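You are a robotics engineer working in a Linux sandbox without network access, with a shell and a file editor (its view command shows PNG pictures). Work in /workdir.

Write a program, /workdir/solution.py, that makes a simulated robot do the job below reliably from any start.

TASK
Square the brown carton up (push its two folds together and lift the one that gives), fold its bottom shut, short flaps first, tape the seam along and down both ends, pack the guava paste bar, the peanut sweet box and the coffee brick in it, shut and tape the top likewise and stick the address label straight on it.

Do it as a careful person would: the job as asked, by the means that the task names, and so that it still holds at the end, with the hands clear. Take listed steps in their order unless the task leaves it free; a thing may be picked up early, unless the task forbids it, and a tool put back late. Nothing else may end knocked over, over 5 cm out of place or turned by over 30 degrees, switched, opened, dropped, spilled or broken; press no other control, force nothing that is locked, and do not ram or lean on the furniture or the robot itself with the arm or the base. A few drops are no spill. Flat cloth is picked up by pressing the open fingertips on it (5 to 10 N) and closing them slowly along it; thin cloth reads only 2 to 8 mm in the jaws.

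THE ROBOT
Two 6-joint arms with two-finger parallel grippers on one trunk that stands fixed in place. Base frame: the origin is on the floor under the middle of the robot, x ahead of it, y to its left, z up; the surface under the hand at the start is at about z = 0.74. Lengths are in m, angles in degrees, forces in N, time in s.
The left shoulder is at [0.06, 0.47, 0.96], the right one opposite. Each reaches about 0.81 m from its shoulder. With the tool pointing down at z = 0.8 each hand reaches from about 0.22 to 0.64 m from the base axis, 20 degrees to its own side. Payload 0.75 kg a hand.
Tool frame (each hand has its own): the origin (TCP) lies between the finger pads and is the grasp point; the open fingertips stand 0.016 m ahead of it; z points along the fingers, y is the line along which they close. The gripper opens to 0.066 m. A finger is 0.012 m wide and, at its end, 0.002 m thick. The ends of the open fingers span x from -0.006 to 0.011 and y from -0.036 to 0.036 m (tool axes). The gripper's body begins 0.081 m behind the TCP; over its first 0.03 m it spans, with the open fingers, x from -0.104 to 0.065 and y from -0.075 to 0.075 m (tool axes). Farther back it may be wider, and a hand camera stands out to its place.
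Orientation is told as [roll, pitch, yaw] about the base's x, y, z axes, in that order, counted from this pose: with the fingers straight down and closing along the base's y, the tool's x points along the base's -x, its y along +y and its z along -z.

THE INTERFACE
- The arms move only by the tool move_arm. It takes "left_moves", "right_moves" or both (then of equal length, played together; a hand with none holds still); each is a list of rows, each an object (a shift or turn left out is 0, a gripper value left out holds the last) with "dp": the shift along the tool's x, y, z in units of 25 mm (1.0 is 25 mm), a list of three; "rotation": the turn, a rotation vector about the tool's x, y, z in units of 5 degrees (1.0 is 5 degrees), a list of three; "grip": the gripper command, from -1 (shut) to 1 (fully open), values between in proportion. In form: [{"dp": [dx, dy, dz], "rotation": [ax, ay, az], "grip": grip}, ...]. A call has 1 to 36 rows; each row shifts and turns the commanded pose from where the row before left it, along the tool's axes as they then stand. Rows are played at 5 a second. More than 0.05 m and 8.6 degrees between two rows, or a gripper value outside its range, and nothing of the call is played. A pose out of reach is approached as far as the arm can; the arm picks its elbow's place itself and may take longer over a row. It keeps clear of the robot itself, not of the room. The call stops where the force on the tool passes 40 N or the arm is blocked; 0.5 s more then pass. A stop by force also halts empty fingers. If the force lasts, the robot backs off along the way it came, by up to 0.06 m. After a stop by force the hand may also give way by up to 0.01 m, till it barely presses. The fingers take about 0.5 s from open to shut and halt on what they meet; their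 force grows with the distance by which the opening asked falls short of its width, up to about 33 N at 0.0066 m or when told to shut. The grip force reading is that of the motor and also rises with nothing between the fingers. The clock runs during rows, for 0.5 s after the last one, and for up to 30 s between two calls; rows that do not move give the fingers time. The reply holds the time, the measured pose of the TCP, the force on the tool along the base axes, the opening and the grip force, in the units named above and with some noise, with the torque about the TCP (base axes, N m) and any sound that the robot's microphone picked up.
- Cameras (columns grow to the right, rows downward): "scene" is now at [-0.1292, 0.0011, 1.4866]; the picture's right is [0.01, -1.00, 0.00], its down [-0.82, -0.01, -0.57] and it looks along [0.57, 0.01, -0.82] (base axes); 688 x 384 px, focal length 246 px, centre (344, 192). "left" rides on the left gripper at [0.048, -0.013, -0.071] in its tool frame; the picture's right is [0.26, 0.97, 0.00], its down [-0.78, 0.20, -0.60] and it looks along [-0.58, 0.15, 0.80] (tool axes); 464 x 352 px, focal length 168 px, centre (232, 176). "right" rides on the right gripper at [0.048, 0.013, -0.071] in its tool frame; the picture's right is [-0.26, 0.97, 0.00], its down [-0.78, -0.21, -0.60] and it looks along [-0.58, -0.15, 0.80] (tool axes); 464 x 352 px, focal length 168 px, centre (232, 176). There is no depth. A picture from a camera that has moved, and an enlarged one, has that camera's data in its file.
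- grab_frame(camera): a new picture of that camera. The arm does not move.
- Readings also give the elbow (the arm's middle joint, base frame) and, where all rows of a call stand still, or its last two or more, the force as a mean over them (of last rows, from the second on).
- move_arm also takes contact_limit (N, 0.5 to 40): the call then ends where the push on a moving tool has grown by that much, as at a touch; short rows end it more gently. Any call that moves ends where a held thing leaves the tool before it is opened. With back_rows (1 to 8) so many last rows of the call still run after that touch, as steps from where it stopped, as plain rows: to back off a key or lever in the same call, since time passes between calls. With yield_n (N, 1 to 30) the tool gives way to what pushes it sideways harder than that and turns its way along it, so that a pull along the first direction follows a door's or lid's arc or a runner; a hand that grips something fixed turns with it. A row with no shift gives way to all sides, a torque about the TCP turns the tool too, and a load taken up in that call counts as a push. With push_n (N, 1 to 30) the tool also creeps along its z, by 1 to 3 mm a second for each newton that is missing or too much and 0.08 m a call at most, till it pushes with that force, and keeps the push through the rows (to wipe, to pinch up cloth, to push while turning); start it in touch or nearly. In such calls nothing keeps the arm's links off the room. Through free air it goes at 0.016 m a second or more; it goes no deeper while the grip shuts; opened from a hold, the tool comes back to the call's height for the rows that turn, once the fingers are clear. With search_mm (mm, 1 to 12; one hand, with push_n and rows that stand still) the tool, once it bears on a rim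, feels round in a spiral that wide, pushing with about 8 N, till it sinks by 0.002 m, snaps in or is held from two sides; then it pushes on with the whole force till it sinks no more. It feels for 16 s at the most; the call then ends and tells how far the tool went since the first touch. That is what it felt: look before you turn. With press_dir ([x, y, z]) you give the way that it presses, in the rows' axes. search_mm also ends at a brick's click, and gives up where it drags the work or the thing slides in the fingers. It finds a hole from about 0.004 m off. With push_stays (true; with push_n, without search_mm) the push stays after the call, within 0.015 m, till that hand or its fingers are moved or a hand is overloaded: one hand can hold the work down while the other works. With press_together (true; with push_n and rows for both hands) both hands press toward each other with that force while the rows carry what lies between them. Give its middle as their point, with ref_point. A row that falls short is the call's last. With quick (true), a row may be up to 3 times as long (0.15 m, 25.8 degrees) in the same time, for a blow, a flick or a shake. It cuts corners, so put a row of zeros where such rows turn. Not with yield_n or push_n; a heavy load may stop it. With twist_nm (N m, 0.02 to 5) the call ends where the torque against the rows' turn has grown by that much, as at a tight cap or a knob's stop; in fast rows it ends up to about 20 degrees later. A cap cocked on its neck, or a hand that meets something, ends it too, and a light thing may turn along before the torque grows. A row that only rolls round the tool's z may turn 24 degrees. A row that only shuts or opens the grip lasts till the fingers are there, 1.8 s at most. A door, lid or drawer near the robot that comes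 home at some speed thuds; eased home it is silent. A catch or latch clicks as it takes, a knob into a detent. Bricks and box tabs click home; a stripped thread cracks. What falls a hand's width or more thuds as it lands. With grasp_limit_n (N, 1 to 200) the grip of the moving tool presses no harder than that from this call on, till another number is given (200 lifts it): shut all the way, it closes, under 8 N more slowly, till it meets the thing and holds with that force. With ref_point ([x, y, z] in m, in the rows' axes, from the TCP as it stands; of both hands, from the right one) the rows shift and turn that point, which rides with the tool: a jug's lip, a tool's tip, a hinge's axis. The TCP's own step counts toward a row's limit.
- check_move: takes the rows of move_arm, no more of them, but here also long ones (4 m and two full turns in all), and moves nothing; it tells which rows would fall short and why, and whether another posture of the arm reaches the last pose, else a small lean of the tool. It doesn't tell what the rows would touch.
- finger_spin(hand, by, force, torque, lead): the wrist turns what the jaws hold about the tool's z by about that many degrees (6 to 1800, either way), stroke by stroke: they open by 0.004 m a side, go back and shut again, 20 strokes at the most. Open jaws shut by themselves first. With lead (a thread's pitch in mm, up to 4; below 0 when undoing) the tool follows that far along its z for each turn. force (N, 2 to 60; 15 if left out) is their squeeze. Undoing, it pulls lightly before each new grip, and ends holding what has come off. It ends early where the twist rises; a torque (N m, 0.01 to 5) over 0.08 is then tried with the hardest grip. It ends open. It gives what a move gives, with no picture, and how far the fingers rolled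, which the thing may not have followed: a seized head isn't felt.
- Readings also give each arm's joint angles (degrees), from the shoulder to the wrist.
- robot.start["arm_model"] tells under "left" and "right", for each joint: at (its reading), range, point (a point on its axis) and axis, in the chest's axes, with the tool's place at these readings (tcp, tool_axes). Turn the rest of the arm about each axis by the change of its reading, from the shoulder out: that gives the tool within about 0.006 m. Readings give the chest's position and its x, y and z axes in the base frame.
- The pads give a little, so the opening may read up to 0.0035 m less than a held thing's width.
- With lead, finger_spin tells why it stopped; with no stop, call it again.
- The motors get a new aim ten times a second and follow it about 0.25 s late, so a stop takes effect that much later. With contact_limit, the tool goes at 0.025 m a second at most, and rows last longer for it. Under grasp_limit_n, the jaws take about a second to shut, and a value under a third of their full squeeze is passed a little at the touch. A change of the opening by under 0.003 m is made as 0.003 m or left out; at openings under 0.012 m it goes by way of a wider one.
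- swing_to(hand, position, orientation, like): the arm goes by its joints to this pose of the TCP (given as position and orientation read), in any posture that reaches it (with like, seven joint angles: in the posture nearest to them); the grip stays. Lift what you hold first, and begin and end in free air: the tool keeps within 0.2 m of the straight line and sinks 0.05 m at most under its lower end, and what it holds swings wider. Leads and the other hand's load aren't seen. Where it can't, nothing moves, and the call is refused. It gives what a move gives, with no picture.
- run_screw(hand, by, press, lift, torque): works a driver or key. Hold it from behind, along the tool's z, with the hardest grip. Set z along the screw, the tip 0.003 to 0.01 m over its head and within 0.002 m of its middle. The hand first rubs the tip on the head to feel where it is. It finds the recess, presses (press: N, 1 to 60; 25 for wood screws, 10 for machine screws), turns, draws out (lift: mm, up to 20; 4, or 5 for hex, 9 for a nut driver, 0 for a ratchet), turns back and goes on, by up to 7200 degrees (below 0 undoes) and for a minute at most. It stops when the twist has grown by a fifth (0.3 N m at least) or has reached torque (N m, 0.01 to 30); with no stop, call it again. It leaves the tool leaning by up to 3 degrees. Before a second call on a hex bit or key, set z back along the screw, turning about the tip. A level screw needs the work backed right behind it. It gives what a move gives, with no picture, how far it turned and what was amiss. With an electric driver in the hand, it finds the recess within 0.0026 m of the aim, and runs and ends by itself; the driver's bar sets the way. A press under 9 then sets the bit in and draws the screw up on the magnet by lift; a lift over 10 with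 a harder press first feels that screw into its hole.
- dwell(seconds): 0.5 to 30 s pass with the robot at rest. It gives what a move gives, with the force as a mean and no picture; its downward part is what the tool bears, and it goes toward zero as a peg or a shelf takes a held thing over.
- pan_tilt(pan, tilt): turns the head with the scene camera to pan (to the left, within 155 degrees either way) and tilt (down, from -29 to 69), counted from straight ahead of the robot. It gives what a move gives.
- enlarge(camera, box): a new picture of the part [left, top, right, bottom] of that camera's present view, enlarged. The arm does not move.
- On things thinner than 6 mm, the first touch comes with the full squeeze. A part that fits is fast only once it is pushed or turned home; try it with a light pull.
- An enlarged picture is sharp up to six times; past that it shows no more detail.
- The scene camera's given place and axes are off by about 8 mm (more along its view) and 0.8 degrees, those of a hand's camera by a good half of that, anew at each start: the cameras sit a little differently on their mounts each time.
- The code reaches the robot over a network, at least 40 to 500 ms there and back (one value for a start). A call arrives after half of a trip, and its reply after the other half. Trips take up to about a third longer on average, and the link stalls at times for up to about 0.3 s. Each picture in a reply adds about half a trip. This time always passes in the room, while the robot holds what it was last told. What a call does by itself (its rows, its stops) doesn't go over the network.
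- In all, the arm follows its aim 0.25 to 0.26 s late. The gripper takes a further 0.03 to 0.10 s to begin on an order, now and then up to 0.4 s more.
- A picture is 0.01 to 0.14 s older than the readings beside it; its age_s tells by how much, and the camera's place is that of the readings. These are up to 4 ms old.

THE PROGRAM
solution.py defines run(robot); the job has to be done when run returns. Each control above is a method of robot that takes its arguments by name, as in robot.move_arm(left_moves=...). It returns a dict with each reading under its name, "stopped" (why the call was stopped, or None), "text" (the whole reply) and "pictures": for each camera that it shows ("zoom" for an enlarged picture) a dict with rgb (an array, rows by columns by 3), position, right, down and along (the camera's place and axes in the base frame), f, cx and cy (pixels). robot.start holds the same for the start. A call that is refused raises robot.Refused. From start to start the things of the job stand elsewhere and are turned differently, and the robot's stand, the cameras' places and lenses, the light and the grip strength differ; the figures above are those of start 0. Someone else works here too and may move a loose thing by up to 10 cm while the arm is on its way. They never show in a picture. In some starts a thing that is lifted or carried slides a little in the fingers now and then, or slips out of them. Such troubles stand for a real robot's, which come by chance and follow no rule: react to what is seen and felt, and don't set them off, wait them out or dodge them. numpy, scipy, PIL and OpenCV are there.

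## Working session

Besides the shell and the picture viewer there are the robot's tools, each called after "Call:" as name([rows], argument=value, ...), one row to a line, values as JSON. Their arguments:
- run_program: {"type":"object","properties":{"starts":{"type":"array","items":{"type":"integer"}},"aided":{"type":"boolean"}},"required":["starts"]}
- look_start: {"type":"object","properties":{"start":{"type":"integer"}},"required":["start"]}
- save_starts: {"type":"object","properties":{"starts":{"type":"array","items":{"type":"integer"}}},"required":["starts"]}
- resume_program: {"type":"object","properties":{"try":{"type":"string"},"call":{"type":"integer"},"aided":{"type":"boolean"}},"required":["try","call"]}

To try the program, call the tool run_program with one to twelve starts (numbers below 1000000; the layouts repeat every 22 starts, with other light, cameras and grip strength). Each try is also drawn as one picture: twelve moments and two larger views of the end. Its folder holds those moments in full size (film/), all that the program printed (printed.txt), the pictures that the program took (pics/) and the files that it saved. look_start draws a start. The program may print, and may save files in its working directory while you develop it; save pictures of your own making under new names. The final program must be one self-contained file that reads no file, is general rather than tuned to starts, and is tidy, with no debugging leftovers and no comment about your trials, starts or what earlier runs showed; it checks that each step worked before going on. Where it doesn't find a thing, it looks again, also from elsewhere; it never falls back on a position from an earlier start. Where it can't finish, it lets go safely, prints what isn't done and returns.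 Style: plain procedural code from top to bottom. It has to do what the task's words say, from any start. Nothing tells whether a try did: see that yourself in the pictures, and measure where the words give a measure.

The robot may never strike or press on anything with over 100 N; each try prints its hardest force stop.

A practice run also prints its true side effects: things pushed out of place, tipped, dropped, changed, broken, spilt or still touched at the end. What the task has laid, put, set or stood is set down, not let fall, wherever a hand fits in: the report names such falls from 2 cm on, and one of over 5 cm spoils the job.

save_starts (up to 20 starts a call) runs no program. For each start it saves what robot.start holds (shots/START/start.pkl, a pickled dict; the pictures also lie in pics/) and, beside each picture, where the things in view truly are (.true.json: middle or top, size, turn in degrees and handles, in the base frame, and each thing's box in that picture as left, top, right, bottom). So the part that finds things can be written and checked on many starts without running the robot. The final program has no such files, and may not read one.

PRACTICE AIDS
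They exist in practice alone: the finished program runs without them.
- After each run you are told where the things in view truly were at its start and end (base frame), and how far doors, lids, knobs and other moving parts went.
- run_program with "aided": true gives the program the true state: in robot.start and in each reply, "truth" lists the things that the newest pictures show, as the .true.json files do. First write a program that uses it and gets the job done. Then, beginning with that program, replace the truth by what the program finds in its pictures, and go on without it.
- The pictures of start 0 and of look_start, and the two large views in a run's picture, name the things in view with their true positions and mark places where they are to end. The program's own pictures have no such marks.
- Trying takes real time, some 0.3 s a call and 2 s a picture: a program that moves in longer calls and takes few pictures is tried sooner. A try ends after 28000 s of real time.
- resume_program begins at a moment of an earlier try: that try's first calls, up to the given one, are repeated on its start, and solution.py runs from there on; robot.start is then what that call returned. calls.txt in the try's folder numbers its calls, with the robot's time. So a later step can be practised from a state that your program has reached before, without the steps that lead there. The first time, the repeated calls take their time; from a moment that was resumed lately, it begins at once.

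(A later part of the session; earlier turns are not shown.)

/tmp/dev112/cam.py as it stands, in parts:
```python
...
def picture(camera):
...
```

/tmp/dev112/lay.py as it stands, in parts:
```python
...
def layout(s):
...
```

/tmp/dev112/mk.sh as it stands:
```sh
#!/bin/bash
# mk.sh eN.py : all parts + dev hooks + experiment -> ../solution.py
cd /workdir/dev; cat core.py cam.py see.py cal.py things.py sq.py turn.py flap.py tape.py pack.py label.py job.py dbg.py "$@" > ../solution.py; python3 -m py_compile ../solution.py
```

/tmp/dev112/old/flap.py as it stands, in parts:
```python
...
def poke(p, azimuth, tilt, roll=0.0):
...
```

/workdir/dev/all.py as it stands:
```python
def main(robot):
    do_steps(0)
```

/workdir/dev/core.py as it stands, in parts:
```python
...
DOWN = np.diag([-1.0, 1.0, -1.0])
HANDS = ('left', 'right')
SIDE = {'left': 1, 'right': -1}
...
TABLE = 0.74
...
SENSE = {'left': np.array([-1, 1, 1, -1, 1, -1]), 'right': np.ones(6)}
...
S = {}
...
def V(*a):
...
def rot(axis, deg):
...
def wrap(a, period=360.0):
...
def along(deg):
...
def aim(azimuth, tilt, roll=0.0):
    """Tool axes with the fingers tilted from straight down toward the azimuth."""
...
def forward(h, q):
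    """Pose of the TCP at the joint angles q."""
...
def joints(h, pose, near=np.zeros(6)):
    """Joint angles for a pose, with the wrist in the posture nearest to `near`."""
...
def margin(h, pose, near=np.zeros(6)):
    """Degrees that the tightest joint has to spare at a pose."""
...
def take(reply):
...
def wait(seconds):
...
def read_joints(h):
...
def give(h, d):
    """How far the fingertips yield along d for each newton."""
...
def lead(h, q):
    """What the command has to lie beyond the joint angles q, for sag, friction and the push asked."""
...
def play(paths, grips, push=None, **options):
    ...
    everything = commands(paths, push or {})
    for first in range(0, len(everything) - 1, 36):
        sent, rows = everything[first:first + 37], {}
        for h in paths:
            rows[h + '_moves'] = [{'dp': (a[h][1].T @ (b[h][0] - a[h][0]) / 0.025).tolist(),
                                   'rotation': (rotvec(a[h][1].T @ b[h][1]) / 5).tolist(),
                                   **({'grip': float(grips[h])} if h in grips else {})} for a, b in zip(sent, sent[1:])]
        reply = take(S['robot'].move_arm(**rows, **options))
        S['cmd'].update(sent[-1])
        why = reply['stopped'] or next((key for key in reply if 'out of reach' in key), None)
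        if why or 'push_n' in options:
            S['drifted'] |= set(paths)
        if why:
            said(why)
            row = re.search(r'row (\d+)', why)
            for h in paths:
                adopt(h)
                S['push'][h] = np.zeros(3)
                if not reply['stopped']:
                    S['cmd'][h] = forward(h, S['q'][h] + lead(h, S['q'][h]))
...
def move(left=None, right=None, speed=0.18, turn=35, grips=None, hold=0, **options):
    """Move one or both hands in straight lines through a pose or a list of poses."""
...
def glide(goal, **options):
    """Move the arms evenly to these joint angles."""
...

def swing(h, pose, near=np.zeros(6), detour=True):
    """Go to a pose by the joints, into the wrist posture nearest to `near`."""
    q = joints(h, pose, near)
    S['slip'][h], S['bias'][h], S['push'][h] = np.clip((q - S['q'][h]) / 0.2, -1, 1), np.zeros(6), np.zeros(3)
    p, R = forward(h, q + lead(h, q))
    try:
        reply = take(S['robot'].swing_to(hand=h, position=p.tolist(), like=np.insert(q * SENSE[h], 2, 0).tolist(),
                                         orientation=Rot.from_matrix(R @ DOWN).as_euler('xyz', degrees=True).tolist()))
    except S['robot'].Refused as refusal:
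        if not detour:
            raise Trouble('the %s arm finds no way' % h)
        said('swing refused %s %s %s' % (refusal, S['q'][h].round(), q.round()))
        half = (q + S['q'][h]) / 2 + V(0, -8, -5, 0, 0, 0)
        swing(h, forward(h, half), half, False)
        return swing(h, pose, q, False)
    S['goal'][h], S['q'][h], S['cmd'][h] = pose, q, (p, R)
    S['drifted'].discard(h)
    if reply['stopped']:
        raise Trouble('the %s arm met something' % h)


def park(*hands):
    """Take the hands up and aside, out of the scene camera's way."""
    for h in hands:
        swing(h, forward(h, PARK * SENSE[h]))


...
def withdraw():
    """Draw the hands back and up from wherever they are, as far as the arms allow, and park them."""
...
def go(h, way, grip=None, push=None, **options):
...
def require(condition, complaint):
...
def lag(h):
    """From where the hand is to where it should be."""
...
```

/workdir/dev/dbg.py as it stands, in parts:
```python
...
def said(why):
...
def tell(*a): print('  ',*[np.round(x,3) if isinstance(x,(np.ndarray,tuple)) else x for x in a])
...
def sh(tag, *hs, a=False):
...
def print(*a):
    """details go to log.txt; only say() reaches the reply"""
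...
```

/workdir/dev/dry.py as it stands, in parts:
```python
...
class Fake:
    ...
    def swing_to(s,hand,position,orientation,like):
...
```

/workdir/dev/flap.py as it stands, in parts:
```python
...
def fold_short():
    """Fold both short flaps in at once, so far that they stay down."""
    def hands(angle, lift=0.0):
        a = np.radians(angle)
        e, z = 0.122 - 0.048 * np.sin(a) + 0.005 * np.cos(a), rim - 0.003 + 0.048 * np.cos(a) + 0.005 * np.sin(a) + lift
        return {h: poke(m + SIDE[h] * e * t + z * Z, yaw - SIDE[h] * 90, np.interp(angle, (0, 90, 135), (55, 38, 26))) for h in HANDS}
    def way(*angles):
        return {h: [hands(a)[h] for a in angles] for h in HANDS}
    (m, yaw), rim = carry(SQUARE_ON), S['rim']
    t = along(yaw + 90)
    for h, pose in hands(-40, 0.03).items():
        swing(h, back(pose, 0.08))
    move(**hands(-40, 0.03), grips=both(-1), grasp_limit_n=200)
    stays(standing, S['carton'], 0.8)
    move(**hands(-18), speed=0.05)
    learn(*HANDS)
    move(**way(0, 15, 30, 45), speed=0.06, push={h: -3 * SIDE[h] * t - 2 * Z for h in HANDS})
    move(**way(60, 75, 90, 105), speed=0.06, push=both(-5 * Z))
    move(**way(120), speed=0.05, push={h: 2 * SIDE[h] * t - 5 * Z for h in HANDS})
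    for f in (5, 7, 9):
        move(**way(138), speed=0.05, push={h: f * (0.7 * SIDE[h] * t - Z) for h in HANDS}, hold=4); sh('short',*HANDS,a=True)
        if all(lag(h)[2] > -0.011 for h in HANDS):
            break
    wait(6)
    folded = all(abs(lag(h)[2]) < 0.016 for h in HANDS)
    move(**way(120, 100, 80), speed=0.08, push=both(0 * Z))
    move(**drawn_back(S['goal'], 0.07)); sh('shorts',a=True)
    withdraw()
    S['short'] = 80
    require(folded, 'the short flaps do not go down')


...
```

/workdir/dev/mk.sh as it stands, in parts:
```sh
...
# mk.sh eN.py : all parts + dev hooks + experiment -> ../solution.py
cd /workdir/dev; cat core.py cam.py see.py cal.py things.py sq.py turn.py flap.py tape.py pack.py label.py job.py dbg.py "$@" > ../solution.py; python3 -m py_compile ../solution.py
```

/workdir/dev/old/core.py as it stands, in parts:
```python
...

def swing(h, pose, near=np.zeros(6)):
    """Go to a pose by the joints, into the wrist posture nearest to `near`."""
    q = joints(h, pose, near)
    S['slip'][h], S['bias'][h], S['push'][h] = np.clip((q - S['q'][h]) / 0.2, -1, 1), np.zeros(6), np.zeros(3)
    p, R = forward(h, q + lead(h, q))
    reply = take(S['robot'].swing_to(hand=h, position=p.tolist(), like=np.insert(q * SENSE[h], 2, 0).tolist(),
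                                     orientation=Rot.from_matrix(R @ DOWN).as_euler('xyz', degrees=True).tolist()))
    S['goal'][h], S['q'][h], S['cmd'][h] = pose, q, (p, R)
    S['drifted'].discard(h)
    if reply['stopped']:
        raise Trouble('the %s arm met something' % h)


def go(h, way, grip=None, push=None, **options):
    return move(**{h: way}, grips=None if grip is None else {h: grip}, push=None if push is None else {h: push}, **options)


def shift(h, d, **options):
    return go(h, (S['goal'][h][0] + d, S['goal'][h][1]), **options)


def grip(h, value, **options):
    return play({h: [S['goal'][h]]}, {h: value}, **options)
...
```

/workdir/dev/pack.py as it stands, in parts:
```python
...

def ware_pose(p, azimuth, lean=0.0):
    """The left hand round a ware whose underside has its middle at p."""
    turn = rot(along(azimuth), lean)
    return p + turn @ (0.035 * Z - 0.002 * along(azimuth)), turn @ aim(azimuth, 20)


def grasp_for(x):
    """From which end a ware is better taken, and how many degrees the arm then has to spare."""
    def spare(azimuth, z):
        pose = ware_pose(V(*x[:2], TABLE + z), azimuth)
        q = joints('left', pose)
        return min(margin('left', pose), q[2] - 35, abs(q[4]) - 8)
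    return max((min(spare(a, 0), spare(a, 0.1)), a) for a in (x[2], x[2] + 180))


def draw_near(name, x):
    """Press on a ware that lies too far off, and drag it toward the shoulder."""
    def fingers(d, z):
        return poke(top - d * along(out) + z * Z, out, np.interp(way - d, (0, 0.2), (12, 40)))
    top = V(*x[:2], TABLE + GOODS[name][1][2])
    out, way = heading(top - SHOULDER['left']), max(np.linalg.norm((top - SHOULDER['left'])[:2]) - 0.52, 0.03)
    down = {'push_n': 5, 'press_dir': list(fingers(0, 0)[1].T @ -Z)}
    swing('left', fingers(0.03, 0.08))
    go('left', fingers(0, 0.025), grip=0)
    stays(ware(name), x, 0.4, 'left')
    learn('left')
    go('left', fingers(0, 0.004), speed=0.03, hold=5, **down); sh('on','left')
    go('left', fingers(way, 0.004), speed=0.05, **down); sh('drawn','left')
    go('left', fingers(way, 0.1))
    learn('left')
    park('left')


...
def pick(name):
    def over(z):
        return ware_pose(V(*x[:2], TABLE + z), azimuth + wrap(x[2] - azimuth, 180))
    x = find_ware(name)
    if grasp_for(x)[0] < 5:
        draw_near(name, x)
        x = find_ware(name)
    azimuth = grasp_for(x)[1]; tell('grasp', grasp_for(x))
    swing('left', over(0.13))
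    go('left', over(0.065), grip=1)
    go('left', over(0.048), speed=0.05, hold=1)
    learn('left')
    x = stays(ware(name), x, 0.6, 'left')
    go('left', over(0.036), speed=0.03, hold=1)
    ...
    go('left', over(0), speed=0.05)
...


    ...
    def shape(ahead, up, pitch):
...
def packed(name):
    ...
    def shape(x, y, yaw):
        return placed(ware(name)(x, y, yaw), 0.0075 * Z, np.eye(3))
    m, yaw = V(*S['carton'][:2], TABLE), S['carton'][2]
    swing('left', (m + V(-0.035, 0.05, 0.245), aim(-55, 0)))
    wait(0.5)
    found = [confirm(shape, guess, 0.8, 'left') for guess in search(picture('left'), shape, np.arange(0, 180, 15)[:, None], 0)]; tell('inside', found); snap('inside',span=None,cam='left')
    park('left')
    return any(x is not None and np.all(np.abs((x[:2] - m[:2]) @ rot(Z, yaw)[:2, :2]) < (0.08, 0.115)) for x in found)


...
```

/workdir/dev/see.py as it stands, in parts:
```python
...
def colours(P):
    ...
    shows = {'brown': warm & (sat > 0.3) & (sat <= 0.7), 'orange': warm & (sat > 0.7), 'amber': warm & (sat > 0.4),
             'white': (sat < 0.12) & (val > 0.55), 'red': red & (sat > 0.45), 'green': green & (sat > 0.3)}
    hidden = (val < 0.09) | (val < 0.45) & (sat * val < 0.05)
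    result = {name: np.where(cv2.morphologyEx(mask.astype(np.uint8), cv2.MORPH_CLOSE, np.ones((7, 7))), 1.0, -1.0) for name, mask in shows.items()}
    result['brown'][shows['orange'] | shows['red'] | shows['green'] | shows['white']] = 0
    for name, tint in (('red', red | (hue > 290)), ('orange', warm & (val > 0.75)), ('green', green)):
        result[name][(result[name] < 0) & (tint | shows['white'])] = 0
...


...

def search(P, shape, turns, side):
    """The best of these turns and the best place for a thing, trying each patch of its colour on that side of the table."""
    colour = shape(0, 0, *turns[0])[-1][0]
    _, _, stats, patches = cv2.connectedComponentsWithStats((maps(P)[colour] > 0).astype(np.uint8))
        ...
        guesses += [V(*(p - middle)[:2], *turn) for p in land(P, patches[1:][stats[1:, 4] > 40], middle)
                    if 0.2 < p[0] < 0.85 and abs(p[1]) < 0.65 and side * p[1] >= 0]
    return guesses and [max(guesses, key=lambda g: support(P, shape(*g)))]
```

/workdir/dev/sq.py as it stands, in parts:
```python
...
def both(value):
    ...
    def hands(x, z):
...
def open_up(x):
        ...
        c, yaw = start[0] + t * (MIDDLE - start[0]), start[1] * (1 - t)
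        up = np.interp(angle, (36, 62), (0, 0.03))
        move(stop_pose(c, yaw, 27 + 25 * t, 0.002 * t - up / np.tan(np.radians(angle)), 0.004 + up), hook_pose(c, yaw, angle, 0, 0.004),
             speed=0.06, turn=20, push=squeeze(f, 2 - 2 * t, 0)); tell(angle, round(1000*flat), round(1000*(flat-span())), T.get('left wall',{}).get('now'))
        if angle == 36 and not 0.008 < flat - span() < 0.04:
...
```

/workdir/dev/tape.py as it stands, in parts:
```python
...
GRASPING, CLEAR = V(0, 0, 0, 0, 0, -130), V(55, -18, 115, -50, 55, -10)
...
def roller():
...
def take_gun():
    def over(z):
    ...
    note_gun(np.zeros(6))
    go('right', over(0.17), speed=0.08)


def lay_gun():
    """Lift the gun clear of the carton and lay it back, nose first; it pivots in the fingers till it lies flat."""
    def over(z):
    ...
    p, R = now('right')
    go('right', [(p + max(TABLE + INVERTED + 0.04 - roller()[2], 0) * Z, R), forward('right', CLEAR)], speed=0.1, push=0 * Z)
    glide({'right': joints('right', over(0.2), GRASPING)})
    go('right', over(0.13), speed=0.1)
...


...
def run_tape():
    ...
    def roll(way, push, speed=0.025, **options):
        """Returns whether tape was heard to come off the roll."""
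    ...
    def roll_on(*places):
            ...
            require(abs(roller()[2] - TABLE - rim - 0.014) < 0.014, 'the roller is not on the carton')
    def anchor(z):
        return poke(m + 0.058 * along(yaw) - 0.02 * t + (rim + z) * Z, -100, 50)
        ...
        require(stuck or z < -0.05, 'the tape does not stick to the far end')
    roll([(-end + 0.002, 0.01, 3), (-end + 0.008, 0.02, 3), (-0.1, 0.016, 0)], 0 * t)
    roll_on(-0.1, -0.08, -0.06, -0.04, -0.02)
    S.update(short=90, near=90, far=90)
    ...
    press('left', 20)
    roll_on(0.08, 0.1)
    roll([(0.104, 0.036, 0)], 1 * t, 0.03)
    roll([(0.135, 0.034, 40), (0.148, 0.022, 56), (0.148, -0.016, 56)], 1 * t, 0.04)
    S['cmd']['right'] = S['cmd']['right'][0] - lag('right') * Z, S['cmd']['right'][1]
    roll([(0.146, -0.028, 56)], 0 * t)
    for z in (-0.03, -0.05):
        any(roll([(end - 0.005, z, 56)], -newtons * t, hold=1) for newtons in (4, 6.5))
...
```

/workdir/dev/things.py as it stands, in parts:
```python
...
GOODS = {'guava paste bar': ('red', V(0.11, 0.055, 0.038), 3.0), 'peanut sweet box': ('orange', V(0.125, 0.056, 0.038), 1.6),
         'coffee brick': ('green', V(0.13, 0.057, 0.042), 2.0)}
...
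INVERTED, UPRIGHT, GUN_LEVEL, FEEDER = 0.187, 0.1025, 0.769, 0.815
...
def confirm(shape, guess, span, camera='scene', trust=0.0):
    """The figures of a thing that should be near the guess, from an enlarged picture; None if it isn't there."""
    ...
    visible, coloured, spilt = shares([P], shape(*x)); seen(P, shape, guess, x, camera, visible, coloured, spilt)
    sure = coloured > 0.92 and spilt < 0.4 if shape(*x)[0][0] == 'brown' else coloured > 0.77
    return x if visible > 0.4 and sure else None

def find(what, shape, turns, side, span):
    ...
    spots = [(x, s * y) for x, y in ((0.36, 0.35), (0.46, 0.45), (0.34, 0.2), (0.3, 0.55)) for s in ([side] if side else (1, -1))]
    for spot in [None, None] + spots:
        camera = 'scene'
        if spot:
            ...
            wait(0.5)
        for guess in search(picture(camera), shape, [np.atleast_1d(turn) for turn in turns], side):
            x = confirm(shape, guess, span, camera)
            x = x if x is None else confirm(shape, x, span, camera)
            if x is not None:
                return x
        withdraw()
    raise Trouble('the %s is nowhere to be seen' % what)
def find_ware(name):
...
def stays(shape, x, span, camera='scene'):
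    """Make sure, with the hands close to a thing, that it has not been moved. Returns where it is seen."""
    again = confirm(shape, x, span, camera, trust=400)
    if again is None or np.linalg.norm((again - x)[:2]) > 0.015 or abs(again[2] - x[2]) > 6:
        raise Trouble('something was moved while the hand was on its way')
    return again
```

View /tmp/m.png

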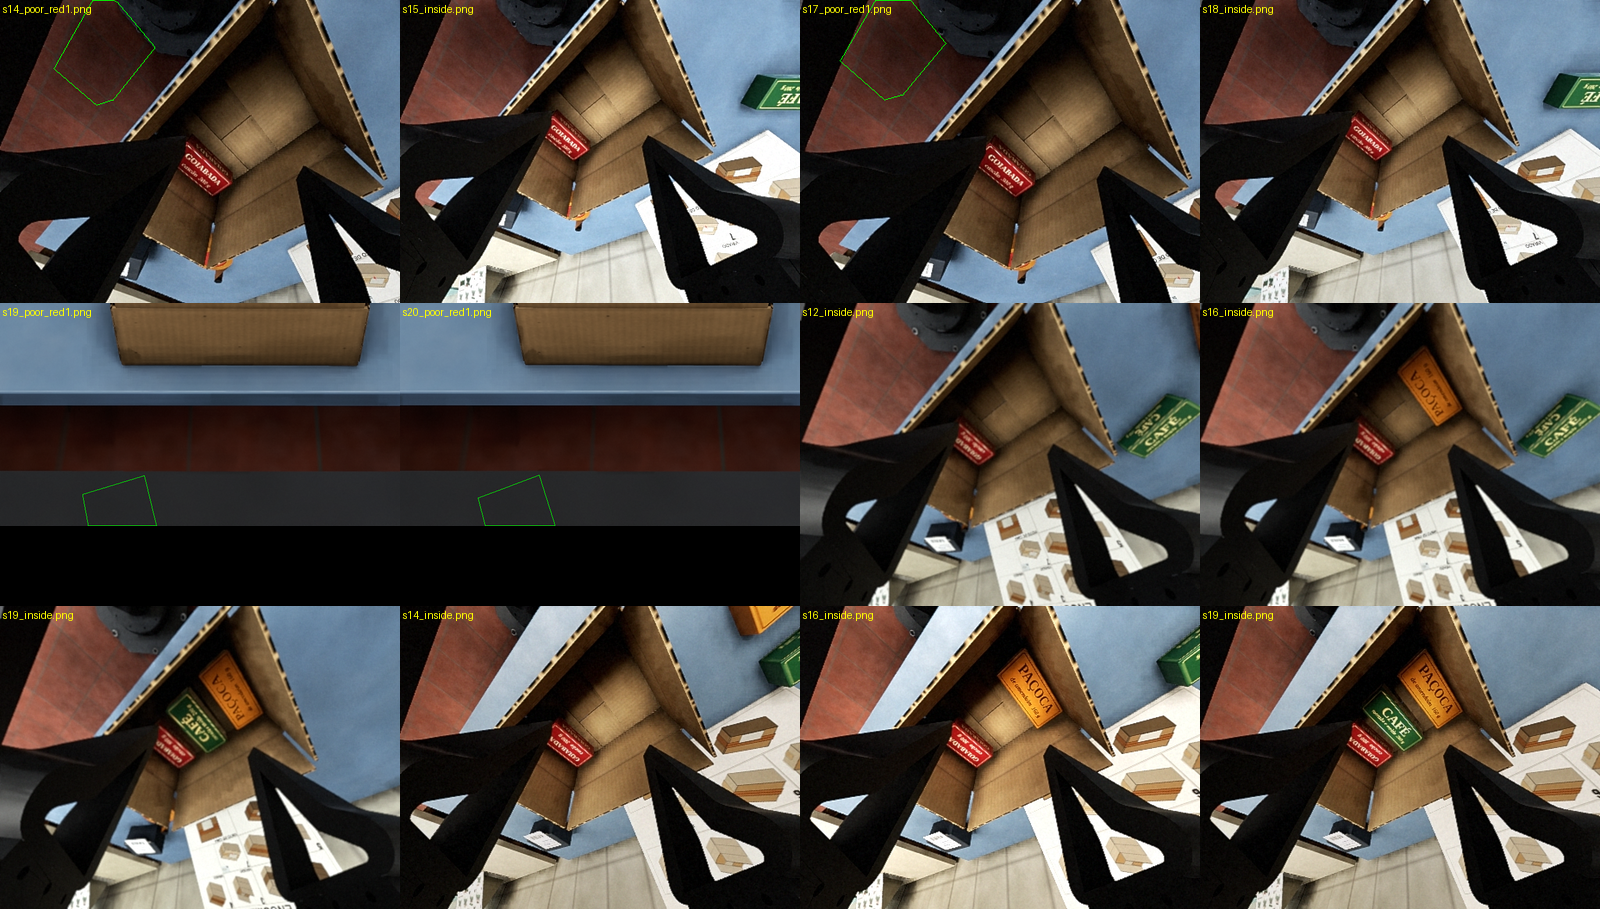

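```bash
cd /workdir/dev; mkdir -p old/r116; cp *.py old/r116/; python3 - <<'P'
def sub(f,a,b,n=1):
    s=open(f).read(); assert s.count(a)>=1,(f,a); assert n==0 or s.count(a)==n,(f,a,s.count(a)); open(f,'w').write(s.replace(a,b))
# squaring
sub('sq.py',"""        up = np.interp(angle, (36, 62), (0, 0.03))
""","""        up = np.interp(angle, (36, 62), (0, 0.03))
        f = min(f, 0.058 / give('right', along(yaw + 90))) if angle > 7 else f
""")
# short flaps
sub('flap.py',"""        return {h: poke(m + SIDE[h] * e * t + z * Z, yaw - SIDE[h] * 90,""","""        return {h: poke(m + aside[h] * X + SIDE[h] * e * t + z * Z, yaw - SIDE[h] * 90,""")
sub('flap.py',"""    t = along(yaw + 90)
    for h, pose in hands(-40""","""    t, aside = along(yaw + 90), both(-0.004)
    for h, pose in hands(-40""")
sub('flap.py',"""    move(**way(60, 75, 90, 105), speed=0.06, push=both(-5 * Z))
    move(**way(120), speed=0.05, push={h: 2 * SIDE[h] * t - 5 * Z for h in HANDS})
    for f in (5, 7, 9):
        move(**way(138), speed=0.05, push={h: f * (0.7 * SIDE[h] * t - Z) for h in HANDS}, hold=4); sh('short',*HANDS,a=True)
        if all(lag(h)[2] > -0.011 for h in HANDS):
            break
""","""    for f in (5, 7, 9):
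        move(**way(75, 90, 105), speed=0.06, push=both(-5 * Z))
        move(**way(120), speed=0.05, push={h: 2 * SIDE[h] * t - 5 * Z for h in HANDS})
        move(**way(138), speed=0.05, push={h: f * (0.7 * SIDE[h] * t - Z) for h in HANDS}, hold=4); sh('short',*HANDS,a=True)
        caught = [h for h in HANDS if lag(h)[2] < -0.013]
        if not caught or f == 9:
            break
        for h in caught:
            aside[h] += np.clip(lag(h)[0], -0.006, 0.006)
        move(**way(120, 100, 75), speed=0.08, push=both(-2 * Z))
""")
sub('flap.py',"move(**way(0, 15, 30, 45), speed=0.06,","move(**way(0, 15, 30, 45, 60), speed=0.06,")
# colours and search
sub('see.py',"""'green': green & (sat > 0.3)}
""","""'green': green & (sat > 0.3),
             'not blue': ((hue < 185) | (hue > 270)) & (sat > 0.15)}
""")
sub('see.py',"('green', green)):","('green', green), ('not blue', sat < 0.15)):")
sub('see.py',"""def search(P, shape, turns, side):
    \"\"\"The best of these turns and the best place for a thing, trying each patch of its colour on that side of the table.\"\"\"
""","""def within(p, region):
    return np.all(region[0] < p[:2]) and np.all(p[:2] < region[1])


def search(P, shape, turns, region):
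    \"\"\"The best of these turns and the best place for a thing, trying each patch of its colour in that region of the table.\"\"\"
""")
sub('see.py',"""middle)
                    if 0.2 < p[0] < 0.85 and abs(p[1]) < 0.65 and side * p[1] >= 0]""","""middle) if within(p, region)]""")
sub('things.py',"""    sure = coloured > 0.92 and spilt < 0.4 if shape(*x)[0][0] == 'brown' else coloured > 0.77
    return x if visible > 0.4 and sure else None""","""    return x if visible > 0.4 and spilt < 0.4 and coloured > (0.92 if shape(*x)[0][0] == 'brown' else 0.77) else None""")
sub('things.py',"""    for spot in [None, None] + spots:
""","""    region = (0.26, 0 if side > 0 else -0.65), (0.85, 0 if side < 0 else 0.65)
    for spot in [None, None] + spots:
""")
sub('things.py',"for turn in turns], side):","for turn in turns], region):")
sub('things.py',"""            if x is not None:
                return x
        withdraw()""","""            if x is not None and within(x, region):
                return x
        withdraw()""")
sub('things.py',"""    again = confirm(shape, x, span, camera, trust=400)
""","""    again = confirm(shape, x, span, camera, trust=400)
    if again is None and camera in HANDS:
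        again = confirm(lambda *y: [('not blue', points) for _, points in shape(*y)], x, span, camera, trust=400)
""")
sub('pack.py',"""    m, yaw = V(*S['carton'][:2], TABLE), S['carton'][2]
    swing('left', (m + V(-0.035, 0.05, 0.245), aim(-55, 0)))
    wait(0.5)
    found = [confirm(shape, guess, 0.8, 'left') for guess in search(picture('left'), shape, np.arange(0, 180, 15)[:, None], 0)];""","""    inside = S['carton'][:2] - (0.08, 0.12), S['carton'][:2] + (0.08, 0.12)
    swing('left', (V(*S['carton'][:2], TABLE) + V(-0.035, 0.05, 0.245), aim(-55, 0)))
    wait(0.5)
    found = [confirm(shape, guess, 0.8, 'left') for guess in search(picture('left'), shape, np.arange(0, 180, 15)[:, None], inside)];""")
sub('pack.py',"np.all(np.abs((x[:2] - m[:2]) @ rot(Z, yaw)[:2, :2]) < (0.08, 0.115))","within(x, inside)")
P
grep -h "seen" ../runs/11[236]_*/log.txt | awk '{n=$2" "$3; for(i=1;i<=NF;i++){if($i=="spilt")s=$(i+1); if($i=="col")c=$(i+1); if($i=="vis")v=$(i+1)}; if(c>0.77&&v>0.4){N[n]++; if(s>M[n])M[n]=s; if(!(n in C)||c<C[n])C[n]=c; if(!(n in Vv)||v<Vv[n])Vv[n]=v}} END{for(n in N)print n,N[n],"maxspilt",M[n],"mincol",C[n],"minvis",Vv[n]}' | sort
cat > k63.py <<'P'
exec(open('off.py').read()); exec(open('pack.py').read())
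for a in (-5,175,167,183):
  for z in (0,0.1): pose=ware_pose(V(0.328,0.40,TABLE+z),a); print(a,z,joints('left',pose).round(),margin('left',pose).round())
P
python3 k63.py
```

```text
brown1 scene 192 maxspilt 0.10 mincol 0.96 minvis 0.89
brown5 left 6 maxspilt  mincol 1.00 minvis 0.96
brown5 scene 660 maxspilt 0.52 mincol 0.91 minvis 0.49
green1 left 17 maxspilt 0.01 mincol 0.80 minvis 0.62
green1 scene 74 maxspilt  mincol 0.90 minvis 0.90
orange1 left 14 maxspilt 0.55 mincol 0.78 minvis 0.87
orange1 scene 76 maxspilt 0.01 mincol 0.81 minvis 0.97
red1 left 39 maxspilt 0.83 mincol 0.81 minvis 0.53
red1 scene 84 maxspilt  mincol 0.96 minvis 0.92
red3 right 39 maxspilt 0.07 mincol 0.93 minvis 0.98
red3 scene 156 maxspilt 0.07 mincol 0.92 minvis 0.98
white1 scene 45 maxspilt 0.20 mincol 0.95 minvis 0.94
-5 0 [-18.   9. 151. -87.  -4.  75.] 14.0
-5 0.1 [-18. -14. 146.   9.  28. -20.] 19.0
175 0 [-13.  24. 122.  -3.  54. 175.] -3.0
175 0.1 [-13.  10. 118.  -3.  72. 174.] -2.0
167 0 [-14.  24. 121.  -1.  55. 179.] -7.0
167 0.1 [-14.  10. 118.  -0.  72. 179.] -7.0
183 0 [-11.  24. 122.  -6.  54. 170.] 2.0
183 0.1 [-11.   9. 118.  -5.  72. 168.] 4.0
```

```bash
cd /workdir/dev; python3 - <<'P'
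def sub(f,a,b,n=1):
    s=open(f).read(); assert s.count(a)>=1,(f,a); assert n==0 or s.count(a)==n,(f,a,s.count(a)); open(f,'w').write(s.replace(a,b))
sub('things.py',"""    return x if visible > 0.4 and spilt < 0.4 and coloured > (0.92 if shape(*x)[0][0] == 'brown' else 0.77) else None""","""    sure = coloured > 0.92 and spilt < 0.4 if shape(*x)[0][0] == 'brown' else coloured > 0.77
    return x if visible > 0.4 and sure else None""")
P
cat lay.py; cat > k63.py <<'P'
exec(open('off.py').read()); exec(open('pack.py').read()); exec(open('lay.py').read())
def spare(x,azimuth,z):
    pose = ware_pose(V(*x[:2], TABLE + z), azimuth); q = joints('left', pose)
    return min(margin('left', pose), q[2] - 35, abs(q[4]) - 8)
def best(x,offs): return max(min(spare(x,a+o,0),spare(x,a+o,0.05),spare(x,a+o,0.1)) for a in (x[2],x[2]+180) for o in offs)
pts=V(*[layout(s)[n]['centre'][:2] for s in range(22) for n in GOODS]); print(pts.min(0),pts.max(0))
for y in np.arange(0.25,0.66,0.05):
    print('%.2f'%y,*['%2d/%2d'%tuple(sum(best(V(x,y,a),o)<3 for a in range(0,180,5)) for o in ((0,),(0,-9,9))) for x in np.arange(0.28,0.68,0.03)])
P
python3 k63.py
```

```text
# layouts from saved truth
def layout(s):
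    T={}
    for f in glob.glob(f'../shots/{s}/pics/*.true.json')+sorted(glob.glob(f'../runs/*_start{s}/pics/00[0-9]_*.true.json'))[:6]:
        tr=json.load(open(f)); tr=tr if isinstance(tr,list) else tr['things']
        for t in tr: T.setdefault(t['name'].replace('brown carton ',''),t)
    try: extra=json.load(open('layouts.json'))[str(s)]
    except Exception: extra={}
    for k,v in extra.items(): T.setdefault(k,v)
    y=wrap(T['inside']['yaw']+90); T['c']=V(*T['inside']['top'][:2],TABLE)+0.045*along(y),y
    return T
[0.29 0.16] [0.7 0.5]
0.25  7/ 3  7/ 4  6/ 2  3/ 0  0/ 0  0/ 0  0/ 0  0/ 0  0/ 0  0/ 0  0/ 0  5/ 2 15/11 31/27
0.30  8/ 4  7/ 4  7/ 4  6/ 3  3/ 0  0/ 0  0/ 0  0/ 0  0/ 0  0/ 0  0/ 0  0/ 0  9/ 6 21/17
0.35  8/ 5  8/ 5  8/ 4  7/ 3  5/ 2  0/ 0  0/ 0  0/ 0  0/ 0  0/ 0  0/ 0  0/ 0  5/ 2 15/12
0.40  8/ 6  9/ 5  8/ 4  8/ 4  7/ 3  3/ 0  0/ 0  0/ 0  0/ 0  0/ 0  0/ 0  0/ 0  2/ 0 12/ 9
0.45  9/ 5  9/ 5  8/ 4  7/ 4  7/ 4  4/ 1  0/ 0  0/ 0  0/ 0  0/ 0  0/ 0  0/ 0  2/ 0 11/ 8
0.50 10/ 6  8/ 5  8/ 4  7/ 3  7/ 3  5/ 1  0/ 0  0/ 0  0/ 0  0/ 0  0/ 0  0/ 0  2/ 0 12/ 8
0.55  9/ 5  8/ 4  8/ 4  7/ 3  6/ 3  4/ 0  0/ 0  0/ 0  0/ 0  0/ 0  0/ 0  0/ 0  3/ 0 12/10
0.60  9/ 5  8/ 4  7/ 3  7/ 4  5/ 2  0/ 0  0/ 0  0/ 0  0/ 0  0/ 0  0/ 0  0/ 0  6/ 2 16/12
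0.65  8/ 4  7/ 4  7/ 4  5/ 3  2/ 0  0/ 0  0/ 0  0/ 0  0/ 0  0/ 0  0/ 0  1/ 0 10/ 6 22/18
```

```bash
cd /workdir/dev; python3 - <<'P'
def sub(f,a,b,n=1):
    s=open(f).read(); assert s.count(a)>=1,(f,a); assert n==0 or s.count(a)==n,(f,a,s.count(a)); open(f,'w').write(s.replace(a,b))
sub('pack.py',"def ware_pose(p, azimuth, lean=0.0):","def ware_pose(p, azimuth, lean=0.0, tilt=20):")
sub('pack.py',"turn @ aim(azimuth, 20)","turn @ aim(azimuth, tilt)")
s=open('pack.py').read(); a=s.index('def grasp_for'); b=s.index('def draw_near')
s=s[:a]+'''def grasp_for(x):
    """From which end and at what tilt a ware is best taken; None if the arm has no room to spare for any."""
    def spare(azimuth, z):
        pose = ware_pose(V(*x[:2], TABLE + z), azimuth, 0, tilt)
        q = joints('left', pose)
        return min(margin('left', pose), q[2] - 35, abs(q[4]) - 8)
    for tilt in (20, 14, 8, 2, -4):
        room, azimuth = max((min(spare(a, z) for z in (0, 0.03, 0.06, 0.1)), a) for a in (x[2], x[2] + 180))
        if room > 4:
            return azimuth, tilt


'''+s[b:]
open('pack.py','w').write(s)
sub('pack.py',"azimuth + wrap(x[2] - azimuth, 180))","azimuth + wrap(x[2] - azimuth, 180), 0, tilt)")
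sub('pack.py',"""    if grasp_for(x)[0] < 5:
        draw_near(name, x)
        x = find_ware(name)
    azimuth = grasp_for(x)[1]; tell('grasp', grasp_for(x))
""","""    if not grasp_for(x):
        draw_near(name, x)
        x = find_ware(name)
    require(grasp_for(x), 'the %s is out of reach' % name)
    azimuth, tilt = grasp_for(x); tell('grasp', grasp_for(x))
""")
P
cat > k63.py <<'P'
exec(open('off.py').read()); exec(open('pack.py').read()); exec(open('lay.py').read())
for y in np.arange(0.15,0.66,0.05):
    G=[[grasp_for(V(x,y,a)) for a in range(0,180,5)] for x in np.arange(0.25,0.68,0.03)]
    print('%.2f'%y,*['%2d/%2d'%(sum(g is None for g in L),min([g[1] for g in L if g]+[99])) for L in G])
P
python3 k63.py
```

```text
0.15  0/14  0/14  0/20  0/20  0/20  0/20  0/20  0/20  0/20  0/20  4/20 12/20 23/20 36/99 36/99
0.20  0/14  0/14  0/14  0/14  0/20  0/20  0/20  0/20  0/20  0/20  0/20  4/20 13/20 25/20 36/99
0.25  0/ 8  0/14  0/14  0/14  0/14  0/20  0/20  0/20  0/20  0/20  0/20  0/20  6/20 15/20 32/20
0.30  0/ 8  0/ 8  0/ 8  0/14  0/14  0/14  0/20  0/20  0/20  0/20  0/20  0/20  0/20 10/20 21/20
0.35  0/ 8  0/ 8  0/ 8  0/ 8  0/14  0/14  0/14  0/20  0/20  0/20  0/20  0/20  0/20  6/20 16/20
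0.40  0/ 2  0/ 8  0/ 8  0/ 8  0/14  0/14  0/14  0/20  0/20  0/20  0/20  0/20  0/20  3/20 13/20
0.45  0/ 2  0/ 8  0/ 8  0/ 8  0/14  0/14  0/14  0/20  0/20  0/20  0/20  0/20  0/20  2/20 12/20
0.50  0/ 2  0/ 8  0/ 8  0/ 8  0/14  0/14  0/14  0/20  0/20  0/20  0/20  0/20  0/20  2/20 12/20
0.55  0/ 2  0/ 8  0/ 8  0/ 8  0/14  0/14  0/14  0/20  0/20  0/20  0/20  0/20  0/20  4/20 14/20
0.60  0/ 8  0/ 8  0/ 8  0/14  0/14  0/14  0/14  0/20  0/20  0/20  0/20  0/20  0/20  6/20 16/20
0.65  0/ 8  0/ 8  0/ 8  0/14  0/14  0/14  0/20  0/20  0/20  0/20  0/20  0/20  1/20 10/20 22/20
```

```bash
cd /workdir/dev; python3 - <<'P'
def sub(f,a,b,n=1):
    s=open(f).read(); assert s.count(a)>=1,(f,a); assert n==0 or s.count(a)==n,(f,a,s.count(a)); open(f,'w').write(s.replace(a,b))
sub('tape.py',"""    go('right', over(0.17), speed=0.08)
""","""    go('right', over(0.17), speed=0.08)
    for squeeze in (16, 200):  # eased for a moment, the grip lets the gun swing down to its rest against the hand
        go('right', over(0.17), grip=-1, grasp_limit_n=squeeze, hold=5); sh('eased','right')
""")
sub('tape.py',"""    go('right', [(p + max(TABLE + INVERTED + 0.04 - roller()[2], 0) * Z, R), forward('right', CLEAR)], speed=0.1, push=0 * Z)
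""","""    go('right', (p + max(TABLE + INVERTED + 0.05 - roller()[2], 0) * Z, R), speed=0.1, push=0 * Z)
    glide({'right': CLEAR})
""")
sub('tape.py',"""    roll([(-end + 0.002, 0.01, 3), (-end + 0.008, 0.02, 3), (-0.1, 0.016, 0)], 0 * t)
""","""    roll([(-end + 0.002, 0.01, 3), (-end + 0.006, 0.02, 3)], 0 * t)
    make_height()
    roll([(-end + 0.01, 0.02, 3), (-0.1, 0.017, 0)], 0 * t)
""")
sub('tape.py',"""    S['cmd']['right'] = S['cmd']['right'][0] - lag('right') * Z, S['cmd']['right'][1]
    roll([(0.146, -0.028, 56)], 0 * t)
    for z in (-0.03, -0.05):""","""    make_height()
    roll([(0.146, -0.026, 56)], 0 * t)
    for z in (-0.028, -0.05):""")
sub('tape.py',"""    def anchor(z):""","""    def make_height():
        S['cmd']['right'] = S['cmd']['right'][0] - lag('right') * Z, S['cmd']['right'][1]
    def anchor(z):""")
sub('tape.py',"""    roll_on(0.08, 0.1)
    roll([(0.104, 0.036, 0)], 1 * t, 0.03)
""","""    roll_on(0.08, 0.095)
    last = 0.111 + lag('right') @ t
    roll_on(last)
    roll([(last, 0.036, 0)], 1 * t, 0.03)
""")
sub('core.py',"""        S['cmd'].update(sent[-1])
""","""        S['cmd'].update(sent[-1])
        if first + 37 >= len(everything):
            S['q'].update({h: joints(h, S['goal'][h], read_joints(h)) for h in paths if abs(read_joints(h) - S['q'][h])[3] > 90})
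""")
s=open('core.py').read(); a=s.index('def swing('); b=s.index('def park(')
s=s[:a]+'''def swing(h, pose, near=np.zeros(6)):
    """Go to a pose by the joints, into the wrist posture nearest to `near`."""
    def reaches(q):
        slip = np.clip((q - S['q'][h]) / 0.2, -1, 1)
        S['slip'][h], S['bias'][h], S['push'][h] = slip, np.zeros(6), np.zeros(3)
        p, R = forward(h, q + lead(h, q))
        with suppress(S['robot'].Refused):
            reply = take(S['robot'].swing_to(hand=h, position=p.tolist(), like=np.insert(q * SENSE[h], 2, 0).tolist(),
                                             orientation=Rot.from_matrix(R @ DOWN).as_euler('xyz', degrees=True).tolist()))
            S['goal'][h], S['q'][h], S['cmd'][h] = forward(h, q), q, (p, R)
            S['drifted'].discard(h)
            require(not reply['stopped'], 'the %s arm met something' % h)
            return True
        said('swing refused %s %s' % (S['q'][h].round(), q.round()))
    goal = joints(h, pose, near)
    if not reaches(goal):
        for q in ((goal + S['q'][h]) / 2 + V(0, -8, -5, 0, 0, 0), goal):
            if not reaches(q):
                glide({h: q})


'''+s[b:]
open('core.py','w').write(s)
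P
./mk.sh all.py; python3 dry.py 1 13 2>&1 | cut -c1-260 | tail -40
```

```text
<string>:238: UserWarning: Gimbal lock detected. Setting third angle to zero since it is not possible to uniquely determine all angles.
COMMON
  reaches:290(swing) r-BOX 29
0 slide [0.45 0.11 0.  ] -> [0.435 0.12  5.   ]
1 slide [0.5  0.06 0.  ] -> [0.495 0.07  0.   ] ;; open_up:15 r-roll 4 ;; drawn coffee spare 6
2 drawn coffee spare 19
3 
4 slide [ 0.434  0.142 -4.   ] -> [ 0.405  0.122 -5.   ]
5 drawn coffee spare 70
6 slide [0.462 0.108 8.   ] -> [ 0.45   0.118 10.   ]
7 slide [0.451 0.095 7.   ] -> [ 0.435  0.125 10.   ] ;; reaches:290(swing) r-BOX 32
8 
9 slide [0.488 0.082 1.   ] -> [  0.465   0.102 -10.   ]
10 slide [ 0.367  0.119 26.   ] -> [ 0.375  0.129 10.   ] ;; open_up:13 r-roll 4 ;; open_up:15 r-roll -0 ;; open_up:16 r-roll 0 ;; stand:889 r-roll 3 ;; stand:891 r-roll 3 ;; stand:892 r-roll 3
11 slide [ 0.438  0.095 -9.   ] -> [ 0.375  0.095 -5.   ]
12 slide [  0.463   0.124 -25.   ] -> [  0.45    0.114 -10.   ] ;; drawn coffee spare 68
13 slide [0.45 0.11 0.  ] -> [0.45 0.12 5.  ]
14 
15 slide [0.45 0.11 0.  ] -> [0.39 0.12 5.  ]
16 slide [ 0.44   0.136 14.   ] -> [ 0.435  0.136 10.   ] ;; reaches:290(swing) r-BOX 34
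17 slide [ 0.443  0.033 13.   ] -> [0.435 0.053 0.   ] ;; open_up:15 r-handle 2 ;; drawn coffee spare 298
18 slide [ 0.424  0.057 -2.   ] -> [ 0.42   0.067 -5.   ] ;; drawn coffee spare -80
19 slide [0.484 0.077 0.   ] -> [0.48  0.087 0.   ]
20 slide [0.45 0.11 0.  ] -> [  0.375   0.1   -10.   ]
21 slide [0.5  0.06 0.  ] -> [0.495 0.07  0.   ] ;; open_up:15 r-roll 4 ;; drawn coffee spare -99
```

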